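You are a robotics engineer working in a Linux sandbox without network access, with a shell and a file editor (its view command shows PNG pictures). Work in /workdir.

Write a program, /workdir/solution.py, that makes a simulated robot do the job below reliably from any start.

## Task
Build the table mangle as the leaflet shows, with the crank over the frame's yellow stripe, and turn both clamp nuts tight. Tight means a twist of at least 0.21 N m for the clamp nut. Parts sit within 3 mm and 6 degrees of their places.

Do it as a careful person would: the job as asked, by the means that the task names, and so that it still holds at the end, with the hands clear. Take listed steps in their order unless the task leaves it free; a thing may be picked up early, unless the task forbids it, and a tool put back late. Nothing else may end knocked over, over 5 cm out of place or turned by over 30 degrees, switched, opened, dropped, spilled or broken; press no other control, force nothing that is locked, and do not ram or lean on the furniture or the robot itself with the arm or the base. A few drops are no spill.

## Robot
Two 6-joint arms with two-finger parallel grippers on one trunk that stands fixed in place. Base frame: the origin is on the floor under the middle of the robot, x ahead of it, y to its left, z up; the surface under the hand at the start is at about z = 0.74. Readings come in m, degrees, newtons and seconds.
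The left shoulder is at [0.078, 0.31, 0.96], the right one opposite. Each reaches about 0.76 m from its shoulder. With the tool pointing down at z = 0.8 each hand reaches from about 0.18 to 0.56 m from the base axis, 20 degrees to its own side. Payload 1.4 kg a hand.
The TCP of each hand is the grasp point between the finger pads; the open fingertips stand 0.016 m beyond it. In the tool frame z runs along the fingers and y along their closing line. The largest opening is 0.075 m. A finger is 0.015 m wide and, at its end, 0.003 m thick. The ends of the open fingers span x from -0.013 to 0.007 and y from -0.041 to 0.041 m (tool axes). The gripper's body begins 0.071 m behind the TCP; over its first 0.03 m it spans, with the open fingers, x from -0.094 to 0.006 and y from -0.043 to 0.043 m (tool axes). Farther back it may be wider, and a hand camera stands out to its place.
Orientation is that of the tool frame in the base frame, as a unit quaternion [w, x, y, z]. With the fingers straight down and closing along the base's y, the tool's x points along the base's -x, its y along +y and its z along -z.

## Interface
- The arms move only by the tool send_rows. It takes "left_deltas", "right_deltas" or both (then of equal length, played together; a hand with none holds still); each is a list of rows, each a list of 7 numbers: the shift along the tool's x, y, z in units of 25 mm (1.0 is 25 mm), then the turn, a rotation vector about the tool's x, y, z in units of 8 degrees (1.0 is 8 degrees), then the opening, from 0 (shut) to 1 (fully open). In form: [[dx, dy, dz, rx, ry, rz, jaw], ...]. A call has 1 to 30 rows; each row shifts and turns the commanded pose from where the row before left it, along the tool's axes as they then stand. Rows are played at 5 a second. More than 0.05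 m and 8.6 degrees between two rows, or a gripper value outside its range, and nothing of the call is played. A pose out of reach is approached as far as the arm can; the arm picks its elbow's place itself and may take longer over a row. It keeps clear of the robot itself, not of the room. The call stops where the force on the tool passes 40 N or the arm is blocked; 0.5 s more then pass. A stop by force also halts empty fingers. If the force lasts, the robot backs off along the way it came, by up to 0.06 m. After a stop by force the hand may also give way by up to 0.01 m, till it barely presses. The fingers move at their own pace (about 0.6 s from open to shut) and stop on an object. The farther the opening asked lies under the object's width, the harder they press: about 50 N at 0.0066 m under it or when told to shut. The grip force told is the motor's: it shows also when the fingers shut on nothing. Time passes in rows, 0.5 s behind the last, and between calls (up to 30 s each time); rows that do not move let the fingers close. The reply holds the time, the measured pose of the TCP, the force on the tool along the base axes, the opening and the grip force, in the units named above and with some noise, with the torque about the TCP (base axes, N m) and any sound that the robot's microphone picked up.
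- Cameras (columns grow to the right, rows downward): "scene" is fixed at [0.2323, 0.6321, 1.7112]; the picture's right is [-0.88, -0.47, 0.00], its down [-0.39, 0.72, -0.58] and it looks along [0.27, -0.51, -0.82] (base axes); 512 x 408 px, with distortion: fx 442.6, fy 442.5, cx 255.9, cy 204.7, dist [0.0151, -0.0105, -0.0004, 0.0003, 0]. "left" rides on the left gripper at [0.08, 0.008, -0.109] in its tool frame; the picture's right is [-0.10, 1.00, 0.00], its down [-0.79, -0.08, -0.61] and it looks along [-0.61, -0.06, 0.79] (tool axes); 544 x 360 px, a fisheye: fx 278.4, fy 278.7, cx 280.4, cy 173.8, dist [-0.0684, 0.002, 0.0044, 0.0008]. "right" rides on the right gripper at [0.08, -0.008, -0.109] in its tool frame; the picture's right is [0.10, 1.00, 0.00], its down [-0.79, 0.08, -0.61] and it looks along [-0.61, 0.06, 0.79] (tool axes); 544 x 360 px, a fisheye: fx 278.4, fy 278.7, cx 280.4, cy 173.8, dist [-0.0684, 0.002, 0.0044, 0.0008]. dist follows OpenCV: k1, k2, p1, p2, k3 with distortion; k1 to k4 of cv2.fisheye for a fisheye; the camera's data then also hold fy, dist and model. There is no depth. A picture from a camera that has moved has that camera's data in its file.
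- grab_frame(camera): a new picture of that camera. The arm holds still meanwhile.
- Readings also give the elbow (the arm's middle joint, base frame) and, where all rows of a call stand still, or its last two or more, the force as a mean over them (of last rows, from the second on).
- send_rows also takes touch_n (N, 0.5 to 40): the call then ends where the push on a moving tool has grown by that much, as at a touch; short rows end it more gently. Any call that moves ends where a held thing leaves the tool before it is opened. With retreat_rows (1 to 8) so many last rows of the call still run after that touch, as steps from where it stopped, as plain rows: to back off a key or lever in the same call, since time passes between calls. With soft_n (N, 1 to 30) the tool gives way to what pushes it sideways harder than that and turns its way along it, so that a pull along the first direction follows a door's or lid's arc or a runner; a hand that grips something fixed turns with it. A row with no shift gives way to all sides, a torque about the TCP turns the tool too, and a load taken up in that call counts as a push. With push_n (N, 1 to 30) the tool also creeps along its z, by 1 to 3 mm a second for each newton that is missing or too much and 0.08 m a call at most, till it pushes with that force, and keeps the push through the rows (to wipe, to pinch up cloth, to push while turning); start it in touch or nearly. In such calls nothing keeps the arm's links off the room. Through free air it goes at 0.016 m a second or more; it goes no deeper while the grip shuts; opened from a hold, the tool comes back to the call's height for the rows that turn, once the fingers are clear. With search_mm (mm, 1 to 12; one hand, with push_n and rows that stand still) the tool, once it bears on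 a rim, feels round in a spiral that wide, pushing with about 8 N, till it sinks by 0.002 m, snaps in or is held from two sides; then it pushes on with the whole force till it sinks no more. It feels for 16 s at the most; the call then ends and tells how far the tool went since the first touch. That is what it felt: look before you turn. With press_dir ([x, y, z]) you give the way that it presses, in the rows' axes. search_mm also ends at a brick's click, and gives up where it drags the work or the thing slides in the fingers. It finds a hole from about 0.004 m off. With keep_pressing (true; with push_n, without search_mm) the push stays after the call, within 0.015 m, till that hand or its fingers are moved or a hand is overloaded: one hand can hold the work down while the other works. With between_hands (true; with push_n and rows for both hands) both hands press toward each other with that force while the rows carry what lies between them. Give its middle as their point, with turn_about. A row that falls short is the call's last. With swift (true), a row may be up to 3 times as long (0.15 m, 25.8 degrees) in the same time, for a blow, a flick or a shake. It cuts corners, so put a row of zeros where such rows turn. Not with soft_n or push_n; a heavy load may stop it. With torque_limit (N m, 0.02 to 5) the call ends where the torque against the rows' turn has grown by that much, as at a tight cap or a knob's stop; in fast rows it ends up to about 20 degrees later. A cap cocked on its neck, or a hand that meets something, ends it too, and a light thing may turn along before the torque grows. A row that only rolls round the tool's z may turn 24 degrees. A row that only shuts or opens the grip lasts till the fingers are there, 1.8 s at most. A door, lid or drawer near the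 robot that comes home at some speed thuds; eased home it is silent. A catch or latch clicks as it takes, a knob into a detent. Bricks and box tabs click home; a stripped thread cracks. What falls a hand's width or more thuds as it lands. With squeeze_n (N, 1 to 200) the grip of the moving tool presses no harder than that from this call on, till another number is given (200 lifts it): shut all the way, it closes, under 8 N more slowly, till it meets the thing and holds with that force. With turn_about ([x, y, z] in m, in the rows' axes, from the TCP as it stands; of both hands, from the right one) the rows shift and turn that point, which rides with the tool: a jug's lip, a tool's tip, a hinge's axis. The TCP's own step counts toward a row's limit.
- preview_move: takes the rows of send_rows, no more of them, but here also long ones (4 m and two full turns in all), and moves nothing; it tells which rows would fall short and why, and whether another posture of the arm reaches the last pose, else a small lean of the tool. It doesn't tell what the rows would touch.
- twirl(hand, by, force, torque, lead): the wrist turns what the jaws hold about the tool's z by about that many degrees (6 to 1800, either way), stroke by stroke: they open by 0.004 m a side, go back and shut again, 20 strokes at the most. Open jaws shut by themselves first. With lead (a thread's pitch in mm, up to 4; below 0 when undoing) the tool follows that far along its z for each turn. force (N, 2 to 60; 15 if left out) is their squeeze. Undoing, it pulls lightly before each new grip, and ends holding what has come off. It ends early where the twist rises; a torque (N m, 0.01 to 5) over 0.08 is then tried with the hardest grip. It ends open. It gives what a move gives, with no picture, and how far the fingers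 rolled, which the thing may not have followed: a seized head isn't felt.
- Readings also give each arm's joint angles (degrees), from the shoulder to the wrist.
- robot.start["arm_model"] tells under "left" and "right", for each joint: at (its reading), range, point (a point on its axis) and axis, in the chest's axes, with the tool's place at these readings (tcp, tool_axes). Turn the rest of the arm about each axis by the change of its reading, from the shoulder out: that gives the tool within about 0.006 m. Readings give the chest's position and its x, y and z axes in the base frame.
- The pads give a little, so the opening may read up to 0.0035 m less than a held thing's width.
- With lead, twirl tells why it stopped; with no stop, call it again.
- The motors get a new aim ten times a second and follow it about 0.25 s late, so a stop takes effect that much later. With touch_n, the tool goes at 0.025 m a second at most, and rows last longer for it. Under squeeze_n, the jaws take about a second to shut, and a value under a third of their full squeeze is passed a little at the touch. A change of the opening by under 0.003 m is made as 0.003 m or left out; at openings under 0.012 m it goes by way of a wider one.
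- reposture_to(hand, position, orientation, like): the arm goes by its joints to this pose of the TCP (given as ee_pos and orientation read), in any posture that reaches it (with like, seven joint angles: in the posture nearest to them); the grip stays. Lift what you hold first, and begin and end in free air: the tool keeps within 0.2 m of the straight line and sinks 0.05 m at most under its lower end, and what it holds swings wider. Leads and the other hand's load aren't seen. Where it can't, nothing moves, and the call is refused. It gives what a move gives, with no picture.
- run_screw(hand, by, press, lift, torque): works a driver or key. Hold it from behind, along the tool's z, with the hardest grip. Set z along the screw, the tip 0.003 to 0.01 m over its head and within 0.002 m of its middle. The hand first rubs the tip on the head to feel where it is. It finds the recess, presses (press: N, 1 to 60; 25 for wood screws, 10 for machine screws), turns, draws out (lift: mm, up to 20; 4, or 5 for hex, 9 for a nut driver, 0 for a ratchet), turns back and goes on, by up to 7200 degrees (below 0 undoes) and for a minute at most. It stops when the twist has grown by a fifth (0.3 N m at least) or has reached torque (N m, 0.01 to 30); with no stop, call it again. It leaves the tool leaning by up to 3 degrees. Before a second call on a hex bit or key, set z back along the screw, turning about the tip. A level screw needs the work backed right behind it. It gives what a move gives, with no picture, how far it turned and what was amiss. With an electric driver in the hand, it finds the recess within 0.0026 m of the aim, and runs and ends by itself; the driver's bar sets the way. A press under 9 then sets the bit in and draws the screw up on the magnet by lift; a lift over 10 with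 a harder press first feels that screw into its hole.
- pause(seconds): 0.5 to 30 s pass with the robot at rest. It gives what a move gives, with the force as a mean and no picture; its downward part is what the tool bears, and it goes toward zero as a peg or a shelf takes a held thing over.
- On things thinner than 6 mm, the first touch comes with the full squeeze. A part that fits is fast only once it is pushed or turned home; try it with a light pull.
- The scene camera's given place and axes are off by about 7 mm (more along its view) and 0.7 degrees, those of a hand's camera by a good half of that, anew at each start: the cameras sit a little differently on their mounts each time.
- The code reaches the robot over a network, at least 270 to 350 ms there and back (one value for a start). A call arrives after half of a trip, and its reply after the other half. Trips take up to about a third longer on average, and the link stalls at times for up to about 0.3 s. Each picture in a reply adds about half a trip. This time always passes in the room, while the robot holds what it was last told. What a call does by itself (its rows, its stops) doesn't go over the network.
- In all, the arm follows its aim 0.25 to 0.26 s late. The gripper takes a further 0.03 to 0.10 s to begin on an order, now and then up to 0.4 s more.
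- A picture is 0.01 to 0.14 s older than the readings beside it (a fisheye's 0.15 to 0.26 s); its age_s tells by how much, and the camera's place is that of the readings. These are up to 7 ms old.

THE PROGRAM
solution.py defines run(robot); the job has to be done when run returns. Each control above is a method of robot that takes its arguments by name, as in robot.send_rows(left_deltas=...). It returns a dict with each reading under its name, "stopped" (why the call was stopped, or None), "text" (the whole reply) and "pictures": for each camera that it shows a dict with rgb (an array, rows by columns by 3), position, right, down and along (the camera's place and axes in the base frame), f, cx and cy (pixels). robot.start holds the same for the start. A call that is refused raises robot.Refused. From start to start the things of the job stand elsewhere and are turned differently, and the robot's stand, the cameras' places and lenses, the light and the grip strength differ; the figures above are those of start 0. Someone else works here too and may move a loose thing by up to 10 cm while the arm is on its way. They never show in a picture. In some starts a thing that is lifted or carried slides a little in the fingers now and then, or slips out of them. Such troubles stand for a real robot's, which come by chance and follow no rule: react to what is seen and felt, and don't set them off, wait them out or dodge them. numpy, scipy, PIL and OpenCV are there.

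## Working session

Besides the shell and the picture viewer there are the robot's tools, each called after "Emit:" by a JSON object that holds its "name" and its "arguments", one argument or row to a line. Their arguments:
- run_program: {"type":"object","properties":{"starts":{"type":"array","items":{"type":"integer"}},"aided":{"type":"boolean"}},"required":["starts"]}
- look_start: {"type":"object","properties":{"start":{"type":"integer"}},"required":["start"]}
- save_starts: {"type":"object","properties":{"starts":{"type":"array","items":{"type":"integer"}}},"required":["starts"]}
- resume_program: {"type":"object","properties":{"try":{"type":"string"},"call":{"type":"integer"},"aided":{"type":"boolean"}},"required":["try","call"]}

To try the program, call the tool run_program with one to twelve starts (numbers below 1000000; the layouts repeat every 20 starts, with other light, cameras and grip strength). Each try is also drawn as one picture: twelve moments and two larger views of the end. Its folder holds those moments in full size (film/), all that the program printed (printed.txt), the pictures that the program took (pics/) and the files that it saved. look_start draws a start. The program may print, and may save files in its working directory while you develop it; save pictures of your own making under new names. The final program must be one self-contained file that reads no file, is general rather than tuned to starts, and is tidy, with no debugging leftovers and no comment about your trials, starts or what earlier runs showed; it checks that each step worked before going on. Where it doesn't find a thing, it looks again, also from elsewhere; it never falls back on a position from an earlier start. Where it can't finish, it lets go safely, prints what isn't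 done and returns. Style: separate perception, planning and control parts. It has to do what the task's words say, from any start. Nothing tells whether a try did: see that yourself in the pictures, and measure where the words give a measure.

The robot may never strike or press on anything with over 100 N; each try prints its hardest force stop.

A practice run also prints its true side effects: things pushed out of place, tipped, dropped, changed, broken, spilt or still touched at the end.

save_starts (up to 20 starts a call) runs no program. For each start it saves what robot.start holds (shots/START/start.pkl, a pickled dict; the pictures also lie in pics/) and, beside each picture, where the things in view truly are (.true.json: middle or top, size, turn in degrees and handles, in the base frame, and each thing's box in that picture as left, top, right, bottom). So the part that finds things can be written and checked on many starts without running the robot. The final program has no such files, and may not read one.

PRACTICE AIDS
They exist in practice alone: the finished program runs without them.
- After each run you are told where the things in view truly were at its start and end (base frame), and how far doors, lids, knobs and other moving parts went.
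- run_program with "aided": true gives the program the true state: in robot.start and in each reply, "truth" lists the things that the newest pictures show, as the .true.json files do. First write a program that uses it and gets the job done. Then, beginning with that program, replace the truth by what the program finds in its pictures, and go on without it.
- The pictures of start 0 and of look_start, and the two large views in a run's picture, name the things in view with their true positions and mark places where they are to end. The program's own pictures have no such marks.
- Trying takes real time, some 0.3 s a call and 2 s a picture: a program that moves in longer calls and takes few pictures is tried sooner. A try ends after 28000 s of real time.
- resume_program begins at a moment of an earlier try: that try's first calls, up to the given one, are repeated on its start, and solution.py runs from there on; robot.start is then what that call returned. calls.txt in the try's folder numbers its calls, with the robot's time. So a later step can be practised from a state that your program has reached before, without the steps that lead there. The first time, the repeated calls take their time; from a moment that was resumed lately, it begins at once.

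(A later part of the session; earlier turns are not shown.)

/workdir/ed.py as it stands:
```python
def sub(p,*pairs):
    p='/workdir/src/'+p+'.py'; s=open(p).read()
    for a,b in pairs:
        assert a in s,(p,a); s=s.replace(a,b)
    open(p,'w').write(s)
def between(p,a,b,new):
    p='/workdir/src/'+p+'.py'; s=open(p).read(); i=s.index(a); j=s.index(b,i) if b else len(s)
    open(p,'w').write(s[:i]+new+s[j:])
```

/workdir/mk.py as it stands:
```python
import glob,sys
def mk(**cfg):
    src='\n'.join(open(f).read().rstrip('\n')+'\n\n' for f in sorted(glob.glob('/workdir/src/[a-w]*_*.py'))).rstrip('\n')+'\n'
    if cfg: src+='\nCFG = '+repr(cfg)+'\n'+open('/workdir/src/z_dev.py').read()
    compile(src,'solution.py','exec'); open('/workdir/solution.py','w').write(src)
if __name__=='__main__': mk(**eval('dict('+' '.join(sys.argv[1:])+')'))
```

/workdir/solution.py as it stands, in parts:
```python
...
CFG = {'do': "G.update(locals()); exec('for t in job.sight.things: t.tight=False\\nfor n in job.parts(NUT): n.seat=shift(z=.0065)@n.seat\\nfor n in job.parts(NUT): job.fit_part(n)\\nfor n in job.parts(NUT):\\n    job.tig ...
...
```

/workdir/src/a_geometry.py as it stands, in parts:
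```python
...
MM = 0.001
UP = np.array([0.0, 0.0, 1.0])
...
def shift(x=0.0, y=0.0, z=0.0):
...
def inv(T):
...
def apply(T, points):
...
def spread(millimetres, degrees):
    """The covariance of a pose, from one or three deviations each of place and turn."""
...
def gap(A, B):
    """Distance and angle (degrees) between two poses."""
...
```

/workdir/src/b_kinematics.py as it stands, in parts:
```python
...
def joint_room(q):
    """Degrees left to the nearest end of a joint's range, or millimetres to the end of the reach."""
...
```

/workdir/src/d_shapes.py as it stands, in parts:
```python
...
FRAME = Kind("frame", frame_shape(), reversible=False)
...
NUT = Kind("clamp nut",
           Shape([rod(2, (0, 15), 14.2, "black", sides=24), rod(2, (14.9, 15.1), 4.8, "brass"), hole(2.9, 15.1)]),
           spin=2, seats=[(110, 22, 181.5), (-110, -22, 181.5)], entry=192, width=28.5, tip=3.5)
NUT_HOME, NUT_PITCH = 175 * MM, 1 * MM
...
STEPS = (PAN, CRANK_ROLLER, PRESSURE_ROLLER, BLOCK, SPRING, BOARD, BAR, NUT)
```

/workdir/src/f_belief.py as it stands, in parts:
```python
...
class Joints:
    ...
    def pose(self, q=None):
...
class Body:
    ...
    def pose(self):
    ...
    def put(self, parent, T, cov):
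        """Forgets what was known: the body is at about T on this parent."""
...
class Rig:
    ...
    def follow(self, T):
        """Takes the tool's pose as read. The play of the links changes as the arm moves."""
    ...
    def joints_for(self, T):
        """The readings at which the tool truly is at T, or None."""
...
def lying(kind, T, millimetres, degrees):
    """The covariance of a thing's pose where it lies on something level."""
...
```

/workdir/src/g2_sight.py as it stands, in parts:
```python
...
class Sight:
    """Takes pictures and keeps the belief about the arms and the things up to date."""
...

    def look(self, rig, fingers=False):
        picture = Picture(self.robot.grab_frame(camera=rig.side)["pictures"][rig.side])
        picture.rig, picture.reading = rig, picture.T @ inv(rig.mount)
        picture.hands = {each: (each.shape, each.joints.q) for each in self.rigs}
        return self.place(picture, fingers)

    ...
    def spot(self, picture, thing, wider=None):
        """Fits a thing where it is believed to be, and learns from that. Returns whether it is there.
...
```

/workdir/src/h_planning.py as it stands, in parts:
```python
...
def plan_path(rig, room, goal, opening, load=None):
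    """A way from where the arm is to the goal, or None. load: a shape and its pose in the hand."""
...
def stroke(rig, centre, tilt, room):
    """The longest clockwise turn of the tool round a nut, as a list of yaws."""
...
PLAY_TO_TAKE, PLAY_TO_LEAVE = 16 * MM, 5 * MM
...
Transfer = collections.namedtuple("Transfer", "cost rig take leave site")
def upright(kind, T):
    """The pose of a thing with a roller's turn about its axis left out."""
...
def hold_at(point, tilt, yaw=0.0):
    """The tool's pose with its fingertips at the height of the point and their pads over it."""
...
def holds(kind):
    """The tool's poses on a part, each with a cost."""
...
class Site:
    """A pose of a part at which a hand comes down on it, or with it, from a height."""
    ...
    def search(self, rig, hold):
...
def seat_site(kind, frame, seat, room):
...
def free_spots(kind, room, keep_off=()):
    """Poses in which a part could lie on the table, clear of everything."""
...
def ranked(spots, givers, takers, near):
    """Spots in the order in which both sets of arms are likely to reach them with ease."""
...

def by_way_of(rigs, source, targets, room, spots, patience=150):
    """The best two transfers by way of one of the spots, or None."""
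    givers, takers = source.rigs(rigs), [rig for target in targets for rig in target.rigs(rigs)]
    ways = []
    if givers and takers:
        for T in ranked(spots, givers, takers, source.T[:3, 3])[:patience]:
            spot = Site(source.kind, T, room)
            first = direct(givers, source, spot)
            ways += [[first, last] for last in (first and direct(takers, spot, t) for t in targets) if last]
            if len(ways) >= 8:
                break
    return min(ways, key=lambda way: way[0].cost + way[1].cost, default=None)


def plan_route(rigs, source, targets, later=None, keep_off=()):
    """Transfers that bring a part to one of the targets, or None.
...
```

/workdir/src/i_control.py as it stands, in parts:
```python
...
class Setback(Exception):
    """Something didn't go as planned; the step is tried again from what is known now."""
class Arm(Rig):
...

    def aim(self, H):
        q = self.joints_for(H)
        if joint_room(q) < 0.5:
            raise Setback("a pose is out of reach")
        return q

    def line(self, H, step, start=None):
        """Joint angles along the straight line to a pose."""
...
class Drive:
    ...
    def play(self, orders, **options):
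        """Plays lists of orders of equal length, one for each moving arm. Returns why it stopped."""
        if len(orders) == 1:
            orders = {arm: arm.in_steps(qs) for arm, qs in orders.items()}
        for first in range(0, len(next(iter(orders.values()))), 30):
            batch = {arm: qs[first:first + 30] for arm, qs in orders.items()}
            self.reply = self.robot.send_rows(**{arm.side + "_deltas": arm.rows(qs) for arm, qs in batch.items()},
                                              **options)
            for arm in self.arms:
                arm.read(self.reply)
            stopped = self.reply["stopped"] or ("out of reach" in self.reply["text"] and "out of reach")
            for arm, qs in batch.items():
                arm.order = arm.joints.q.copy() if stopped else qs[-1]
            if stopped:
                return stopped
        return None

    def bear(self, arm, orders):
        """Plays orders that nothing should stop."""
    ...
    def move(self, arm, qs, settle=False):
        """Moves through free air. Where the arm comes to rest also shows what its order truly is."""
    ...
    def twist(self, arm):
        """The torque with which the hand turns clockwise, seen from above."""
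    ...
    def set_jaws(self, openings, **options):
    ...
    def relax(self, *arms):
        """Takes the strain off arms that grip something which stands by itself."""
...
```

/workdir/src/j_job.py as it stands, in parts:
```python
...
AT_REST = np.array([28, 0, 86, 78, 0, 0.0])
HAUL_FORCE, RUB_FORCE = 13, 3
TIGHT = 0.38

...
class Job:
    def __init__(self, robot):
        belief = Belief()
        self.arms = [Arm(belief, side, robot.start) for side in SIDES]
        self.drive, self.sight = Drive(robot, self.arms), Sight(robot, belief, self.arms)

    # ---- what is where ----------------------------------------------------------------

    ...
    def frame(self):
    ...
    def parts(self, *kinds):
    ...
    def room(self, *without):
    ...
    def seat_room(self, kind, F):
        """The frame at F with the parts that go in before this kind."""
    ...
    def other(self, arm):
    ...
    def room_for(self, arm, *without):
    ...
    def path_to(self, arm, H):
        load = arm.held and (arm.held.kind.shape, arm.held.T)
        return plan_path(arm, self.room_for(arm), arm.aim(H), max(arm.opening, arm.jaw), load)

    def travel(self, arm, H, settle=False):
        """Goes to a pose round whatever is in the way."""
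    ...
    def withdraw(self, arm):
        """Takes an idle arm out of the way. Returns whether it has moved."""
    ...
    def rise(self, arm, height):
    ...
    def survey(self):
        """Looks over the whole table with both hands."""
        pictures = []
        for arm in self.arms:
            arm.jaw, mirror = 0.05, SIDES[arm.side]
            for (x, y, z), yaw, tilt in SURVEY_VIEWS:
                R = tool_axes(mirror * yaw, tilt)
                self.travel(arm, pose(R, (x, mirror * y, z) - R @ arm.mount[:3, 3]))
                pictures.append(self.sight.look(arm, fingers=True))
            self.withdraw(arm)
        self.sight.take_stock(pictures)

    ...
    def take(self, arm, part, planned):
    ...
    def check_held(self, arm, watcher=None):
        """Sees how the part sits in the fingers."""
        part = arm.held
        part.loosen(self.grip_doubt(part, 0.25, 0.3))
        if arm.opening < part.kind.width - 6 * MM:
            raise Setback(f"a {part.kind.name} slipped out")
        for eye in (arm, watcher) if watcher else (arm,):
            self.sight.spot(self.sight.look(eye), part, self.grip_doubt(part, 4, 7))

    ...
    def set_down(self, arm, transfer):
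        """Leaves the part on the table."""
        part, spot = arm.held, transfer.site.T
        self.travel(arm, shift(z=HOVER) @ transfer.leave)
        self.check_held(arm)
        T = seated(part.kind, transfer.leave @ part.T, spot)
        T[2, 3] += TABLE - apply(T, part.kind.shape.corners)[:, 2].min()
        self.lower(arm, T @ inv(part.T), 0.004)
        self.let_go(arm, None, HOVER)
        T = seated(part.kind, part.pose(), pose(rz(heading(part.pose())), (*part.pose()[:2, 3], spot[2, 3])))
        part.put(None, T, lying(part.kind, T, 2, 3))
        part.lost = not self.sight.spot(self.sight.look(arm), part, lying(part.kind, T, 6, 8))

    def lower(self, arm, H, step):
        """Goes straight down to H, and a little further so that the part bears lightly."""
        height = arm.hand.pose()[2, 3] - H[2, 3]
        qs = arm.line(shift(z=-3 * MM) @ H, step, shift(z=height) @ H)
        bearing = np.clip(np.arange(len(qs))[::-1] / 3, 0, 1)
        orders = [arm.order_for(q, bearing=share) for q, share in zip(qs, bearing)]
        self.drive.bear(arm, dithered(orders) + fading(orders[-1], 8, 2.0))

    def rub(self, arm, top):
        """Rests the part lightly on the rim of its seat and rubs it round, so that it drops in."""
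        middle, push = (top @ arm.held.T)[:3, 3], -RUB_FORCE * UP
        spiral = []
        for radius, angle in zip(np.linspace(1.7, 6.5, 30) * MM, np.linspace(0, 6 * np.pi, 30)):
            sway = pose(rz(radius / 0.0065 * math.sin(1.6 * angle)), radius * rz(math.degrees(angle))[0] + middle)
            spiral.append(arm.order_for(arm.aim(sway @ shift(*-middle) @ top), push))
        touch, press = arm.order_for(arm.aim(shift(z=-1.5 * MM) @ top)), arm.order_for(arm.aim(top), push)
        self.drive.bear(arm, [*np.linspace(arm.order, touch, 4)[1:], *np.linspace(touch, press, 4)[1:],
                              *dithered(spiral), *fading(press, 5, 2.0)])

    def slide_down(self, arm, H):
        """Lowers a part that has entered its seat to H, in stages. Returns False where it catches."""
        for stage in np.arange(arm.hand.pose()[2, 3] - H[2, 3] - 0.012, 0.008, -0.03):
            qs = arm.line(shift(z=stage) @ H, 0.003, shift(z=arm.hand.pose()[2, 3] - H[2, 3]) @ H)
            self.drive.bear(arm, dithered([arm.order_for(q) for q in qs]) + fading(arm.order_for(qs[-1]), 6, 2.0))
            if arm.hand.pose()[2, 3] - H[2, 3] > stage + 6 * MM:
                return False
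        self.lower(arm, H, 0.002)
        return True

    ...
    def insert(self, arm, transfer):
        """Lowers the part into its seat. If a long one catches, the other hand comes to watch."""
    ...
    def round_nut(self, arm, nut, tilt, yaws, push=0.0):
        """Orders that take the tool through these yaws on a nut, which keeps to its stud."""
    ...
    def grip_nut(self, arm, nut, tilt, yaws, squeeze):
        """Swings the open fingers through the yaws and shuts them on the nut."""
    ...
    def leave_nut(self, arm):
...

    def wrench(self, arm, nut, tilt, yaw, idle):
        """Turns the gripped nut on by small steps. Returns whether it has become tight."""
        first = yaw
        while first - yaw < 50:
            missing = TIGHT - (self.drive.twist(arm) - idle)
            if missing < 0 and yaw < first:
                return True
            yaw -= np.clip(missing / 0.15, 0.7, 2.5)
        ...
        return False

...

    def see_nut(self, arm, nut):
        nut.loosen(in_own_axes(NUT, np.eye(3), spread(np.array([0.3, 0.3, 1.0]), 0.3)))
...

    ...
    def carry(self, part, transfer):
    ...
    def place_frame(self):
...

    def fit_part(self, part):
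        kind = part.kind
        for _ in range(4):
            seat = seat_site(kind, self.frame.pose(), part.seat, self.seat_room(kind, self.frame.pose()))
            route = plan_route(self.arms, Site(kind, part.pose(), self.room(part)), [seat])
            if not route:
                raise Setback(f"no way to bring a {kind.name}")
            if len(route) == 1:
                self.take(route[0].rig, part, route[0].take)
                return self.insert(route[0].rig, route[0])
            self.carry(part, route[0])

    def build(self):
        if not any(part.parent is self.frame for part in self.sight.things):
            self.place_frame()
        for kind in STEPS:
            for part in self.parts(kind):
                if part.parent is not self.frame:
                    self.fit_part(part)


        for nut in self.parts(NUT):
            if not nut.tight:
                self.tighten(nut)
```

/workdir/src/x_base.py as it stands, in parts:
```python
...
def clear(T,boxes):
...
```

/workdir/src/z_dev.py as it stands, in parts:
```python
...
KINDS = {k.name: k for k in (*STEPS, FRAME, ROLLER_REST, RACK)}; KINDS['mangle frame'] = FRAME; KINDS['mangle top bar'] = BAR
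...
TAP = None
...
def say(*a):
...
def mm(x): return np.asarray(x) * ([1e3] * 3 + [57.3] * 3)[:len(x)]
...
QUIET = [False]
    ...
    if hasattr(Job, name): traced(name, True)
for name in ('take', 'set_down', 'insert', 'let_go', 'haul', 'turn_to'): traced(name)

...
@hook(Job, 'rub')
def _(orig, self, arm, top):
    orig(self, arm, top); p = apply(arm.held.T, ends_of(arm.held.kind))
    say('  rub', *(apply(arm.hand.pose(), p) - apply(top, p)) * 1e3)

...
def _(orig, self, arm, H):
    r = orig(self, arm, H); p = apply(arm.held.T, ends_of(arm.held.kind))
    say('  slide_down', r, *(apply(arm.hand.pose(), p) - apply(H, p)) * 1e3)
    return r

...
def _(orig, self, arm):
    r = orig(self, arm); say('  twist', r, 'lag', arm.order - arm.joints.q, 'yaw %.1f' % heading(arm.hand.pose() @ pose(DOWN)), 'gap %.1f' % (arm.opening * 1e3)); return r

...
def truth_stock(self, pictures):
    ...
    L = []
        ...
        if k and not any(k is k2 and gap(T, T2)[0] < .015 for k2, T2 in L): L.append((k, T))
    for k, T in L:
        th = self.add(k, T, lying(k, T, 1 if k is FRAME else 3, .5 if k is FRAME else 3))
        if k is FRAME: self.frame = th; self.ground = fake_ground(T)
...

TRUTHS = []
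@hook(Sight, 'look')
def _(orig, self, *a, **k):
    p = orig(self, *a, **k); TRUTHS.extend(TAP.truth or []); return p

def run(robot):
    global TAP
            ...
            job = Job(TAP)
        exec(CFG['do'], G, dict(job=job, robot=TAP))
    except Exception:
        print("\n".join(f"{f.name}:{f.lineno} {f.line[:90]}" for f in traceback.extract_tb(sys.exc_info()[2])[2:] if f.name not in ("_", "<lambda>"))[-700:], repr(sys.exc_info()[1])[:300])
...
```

```bash
cd /workdir; python - <<'E'
from ed import *
between('j_job','    def wrench(','    def see_nut','''    def wrench(self, arm, nut, tilt, yaws, idle):
        """Turns the gripped nut on by small steps. Returns the last yaw and whether it is tight."""
        yaw, twists = yaws[0], [0.0, 0.0]
        while yaw > yaws[-1] and min(twists[-2:]) < TIGHT:
            step = 15 if max(twists[-2:]) < 0.08 else np.clip((TIGHT - twists[-1]) / 0.03, 2, 8)
            yaw = max(yaw - step, yaws[-1])
            self.drive.bear(arm, self.round_nut(arm, nut, tilt, [yaw] * 2, push=1))
            twists.append(self.drive.twist(arm) - idle)
        return yaw, min(twists[-2:]) >= TIGHT

    def tighten(self, nut):
        """Runs a nut down its stud with a light grip, and pulls it tight with a hard one."""
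        centre = apply(self.frame.pose(), [*nut.seat[:2, 3], NUT_HOME + 4.5 * MM])
        arm, tilt, yaws = max(((arm, tilt, stroke(arm, centre, tilt, self.room(nut)))
                               for tilt in (20, 30, 12) for arm in self.arms), key=lambda way: min(len(way[2]), 22))
        if len(yaws) < 8:
            raise Setback("no room to turn a clamp nut")
        self.withdraw(self.other(arm))
        arm.jaw = NUT.width + PLAY_TO_TAKE
        self.travel(arm, hold_at(centre + 0.03 * UP, tilt, yaws[0]), settle=True)
        self.see_nut(arm, nut)
        self.drive.move(arm, arm.line(hold_at(centre + (nut.T[2, 3] - NUT_HOME) * UP, tilt, yaws[0]), 0.006))
        yaw, idle, tight = yaws[0], [0.04], False
        for count in range(1, 12 * 48 // len(yaws)):
            running = nut.T[2, 3] > NUT_HOME + 1.3 * MM and idle[-1] < 0.15
            self.grip_nut(arm, nut, tilt, [back for back in yaws[::-1] if back >= yaw], 18 if running else 200)
            if running:
                self.drive.bear(arm, self.round_nut(arm, nut, tilt, yaws[:1] + yaws + yaws[-1:], push=2.5))
                yaw, idle = yaws[-1], idle + [self.drive.twist(arm)]
            else:
                yaw, tight = self.wrench(arm, nut, tilt, yaws, np.clip(np.median(idle), 0.02, 0.1))
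                idle.append(0.04)
            self.leave_nut(arm)
            nut.T = shift(z=-NUT_PITCH * (yaws[0] - yaw) / 360) @ nut.T
            if tight:
                break
            if count % 5 == 0:
                self.see_nut(arm, nut)
        self.rise(arm, 0.03)
        self.see_nut(arm, nut)
        if not tight or nut.T[2, 3] > NUT_HOME + 3 * MM:
            raise Setback("a clamp nut doesn't run down and get tight")
        nut.tight = True

''')
sub('j_job',('TIGHT = 0.38','TIGHT = 0.30'),
("def rub(self, arm, top):","def rub(self, arm, top, width=6.5 * MM, turns=3):"),
("zip(np.linspace(1.7, 6.5, 30) * MM, np.linspace(0, 6 * np.pi, 30))","zip(np.linspace(1.7 * MM, width, 10 * turns), np.arange(10 * turns) * 2 * np.pi / 10)"),
("        self.lower(arm, H, 0.002)\n        return True","        self.rub(arm, H, 3.5 * MM, 2)\n        return True"),
("self.lower(arm, T @ inv(part.T), 0.004)","self.lower(arm, T @ inv(part.T))"),
("def lower(self, arm, H, step):","def lower(self, arm, H):"),("arm.line(shift(z=-3 * MM) @ H, step,","arm.line(shift(z=-3 * MM) @ H, 0.004,"),
("""        for stage in np.arange(arm.hand.pose()[2, 3] - H[2, 3] - 0.012, 0.008, -0.03):
""","""        height = arm.hand.pose()[2, 3] - H[2, 3]
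        for stage in np.linspace(height, 3 * MM, int((height + 0.02) / 0.03) + 1)[1:]:
"""),
("""        if arm.opening < part.kind.width - 6 * MM:
            raise Setback(f"a {part.kind.name} slipped out")
""","""        if not arm.holds():
            raise Setback(f"a {part.kind.name} slipped out")
"""),
("""    def lower(self""","""    def put_aside(self, arm):
        \"\"\"Leaves what the hand holds on the nearest free spot.\"\"\"
        part = arm.held
        hold = inv(upright(part.kind, part.pose())) @ arm.hand.pose()
        transfer = way_down(arm, part.kind, hold, self.room(part), part.pose()[:3, 3])
        if not transfer:
            raise Setback(f"no place for a {part.kind.name}")
        self.withdraw(self.other(arm))
        self.set_down(arm, transfer)

    def lower(self"""),
("""                self.travel(arm, pose(R, (x, mirror * y, z) - R @ arm.mount[:3, 3]))
                pictures.append(self.sight.look(arm, fingers=True))
""","""                path = self.path_to(arm, pose(R, (x, mirror * y, z) - R @ arm.mount[:3, 3]))
                if path:
                    self.drive.follow(arm, path)
                    pictures.append(self.sight.look(arm, fingers=True))
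"""),
("""        return plan_path(arm, self.room_for(arm), arm.aim(H), max(arm.opening, arm.jaw), load)
""","""        goal = arm.joints_for(H)
        return joint_room(goal) > 0.5 and plan_path(arm, self.room_for(arm), goal, max(arm.opening, arm.jaw), load)
"""),
("""        for arm in self.arms:
            arm.jaw, mirror""","""        for arm in self.arms:
            self.withdraw(self.other(arm))
            arm.jaw, mirror"""),
("""            self.withdraw(arm)
        self.sight.take_stock""","""        self.withdraw(self.arms[-1])
        self.sight.take_stock"""))
between('j_job','    def fit_part(',None,'''    def fit_part(self, part):
        kind = part.kind
        for _ in range(4):
            seat = seat_site(kind, self.frame.pose(), part.seat, self.seat_room(kind, self.frame.pose()))
            route = plan_route(self.arms, Site(kind, part.pose(), self.room(part)), [seat])
            if not route:
                break
            if len(route) == 1:
                self.take(route[0].rig, part, route[0].take)
                return self.insert(route[0].rig, route[0])
            self.carry(part, route[0])
        raise Setback(f"no way to bring a {kind.name}")

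    def empty_hands(self):
        for arm in self.arms:
            if arm.held and not arm.holds():
                arm.held.put(None, arm.held.pose(), spread(50, 30))
                arm.held.lost, arm.held = True, None
            if arm.held:
                self.put_aside(arm)
            elif arm.jaw == 0:
                self.drive.relax(arm)
                self.drive.set_jaws({arm: arm.opening + PLAY_TO_TAKE})

    def next_step(self):
        """Does what comes next on the leaflet. Returns False once nothing is left."""
        self.empty_hands()
        if self.sight.missing():
            self.survey()
            if self.sight.missing():
                raise Setback("not found: " + ", ".join(kind.name for kind in self.sight.missing()))
        if not self.frame_placed:
            self.place_frame()
            self.frame_placed = True
        loose = [part for kind in STEPS for part in self.parts(kind) if part.parent is not self.frame]
        slack = [nut for nut in self.parts(NUT) if not nut.tight]
        if loose:
            self.fit_part(loose[0])
        elif slack:
            self.tighten(slack[0])
        return bool(loose or slack)

    def build(self):
        """Returns what went wrong if the job has to be given up, else None."""
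        in_a_row = 0
        while True:
            try:
                if not self.next_step():
                    return None
                in_a_row = 0
            except Setback as setback:
                in_a_row += 1
                if in_a_row == PATIENCE:
                    return setback
''')
sub('j_job',("HAUL_FORCE, RUB","PATIENCE = 7\nHAUL_FORCE, RUB"),("Sight(robot, belief, self.arms)\n","Sight(robot, belief, self.arms)\n        self.frame_placed = False\n"))
sub('i_control',("    def aim(self","""    def holds(self):
        return abs(self.opening - self.held.kind.width) < 6 * MM

    def aim(self"""))
sub('h_planning',("def by_way_of(","""def way_down(rig, kind, hold, room, near):
    \"\"\"A transfer that leaves a part, held like this, on the table; or None.\"\"\"
    ways = []
    for T in ranked(free_spots(kind, room), [rig], [rig], near)[:300]:
        site = Site(kind, T, room)
        cost, H = site.search(rig, hold)
        ways += [] if H is None else [Transfer(cost, rig, None, H, site)]
        if len(ways) >= 5:
            break
    return min(ways, key=lambda way: way.cost, default=None)


def by_way_of("""))
sub('g2_sight',("    def look(self","""    def missing(self):
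        \"\"\"The kind of each thing of the job whose place isn't known.\"\"\"
        known = [thing.kind for thing in self.things if not thing.lost]
        return [kind for kind in (FRAME, *STEPS) for _ in range(max(len(kind.seats), 1) - known.count(kind))]

    def look(self"""))
sub('z_dev',("""    for k, T in L:
        th = self.add""","""    TRUTHS.clear(); QUIET[0] = True
    if self.things:
        for th in self.things:
            if th.lost:
                c = [T for k, T in L if k is th.kind and all(gap(T, o.pose())[0] > .012 for o in self.parts_of(k) if not o.lost)]
                if c: T = min(c, key=lambda T: gap(T, th.pose())[0]); say('NOTE', 'refound', th.kind.name, mm(T[:3, 3] - th.pose()[:3, 3]), [(t['tilt'], t['centre'][2]) for t in seen.values() if KINDS.get(t['name']) is th.kind]); th.put(None, T, lying(th.kind, T, 3, 3)); th.lost = False
        QUIET[0] = False; return
    for k, T in L:
        th = self.add"""),("TRUTHS = []","Sight.parts_of = lambda s, k: [t for t in s.things if t.kind is k]\nTRUTHS = []"),
("p = orig(self, *a, **k); TRUTHS.extend(TAP.truth or []); return p","p = orig(self, *a, **k)\n    if k.get('fingers'): TRUTHS.extend(TAP.truth or [])\n    return p"),
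("def _(orig, self, arm, top):\n    orig(self, arm, top);","def _(orig, self, arm, top, *a):\n    orig(self, arm, top, *a);"),
("say('  rub', *","say('  home' if a else '  rub', *"),
("    say('  slide_down', r, *","    if not r: say('  slide_down', r, *"),
("say('  twist', r, 'lag', arm.order - arm.joints.q, 'yaw","say('  twist', r, 'yaw"),
("for name in ('take', 'set_down',","for name in ('survey', 'put_aside', 'take', 'set_down',"),
("        exec(CFG['do'], G, dict(job=job, robot=TAP))","        exec(CFG['do'], G, dict(job=job, robot=TAP))\n        say('NOTE', 'fitted', sum(t.parent is job.frame for t in job.sight.things), 'tight', sum(t.tight for t in job.sight.things))"))
E
python mk.py "truth=1,do='''if int(robot.start['left_ee_pos'][0]*1e4)%4==0: G['TIGHT']=.6; say('NOTE','strip test')
print(job.build())'''"; free -m | head -2; df -h /workdir | tail -1; du -sh runs
```

```text
               total        used        free      shared  buff/cache   available
Mem:            3984         280        3787          13          81        3704
/dev/vda        252G  2.8G   79G   4% /
916M	runs
```

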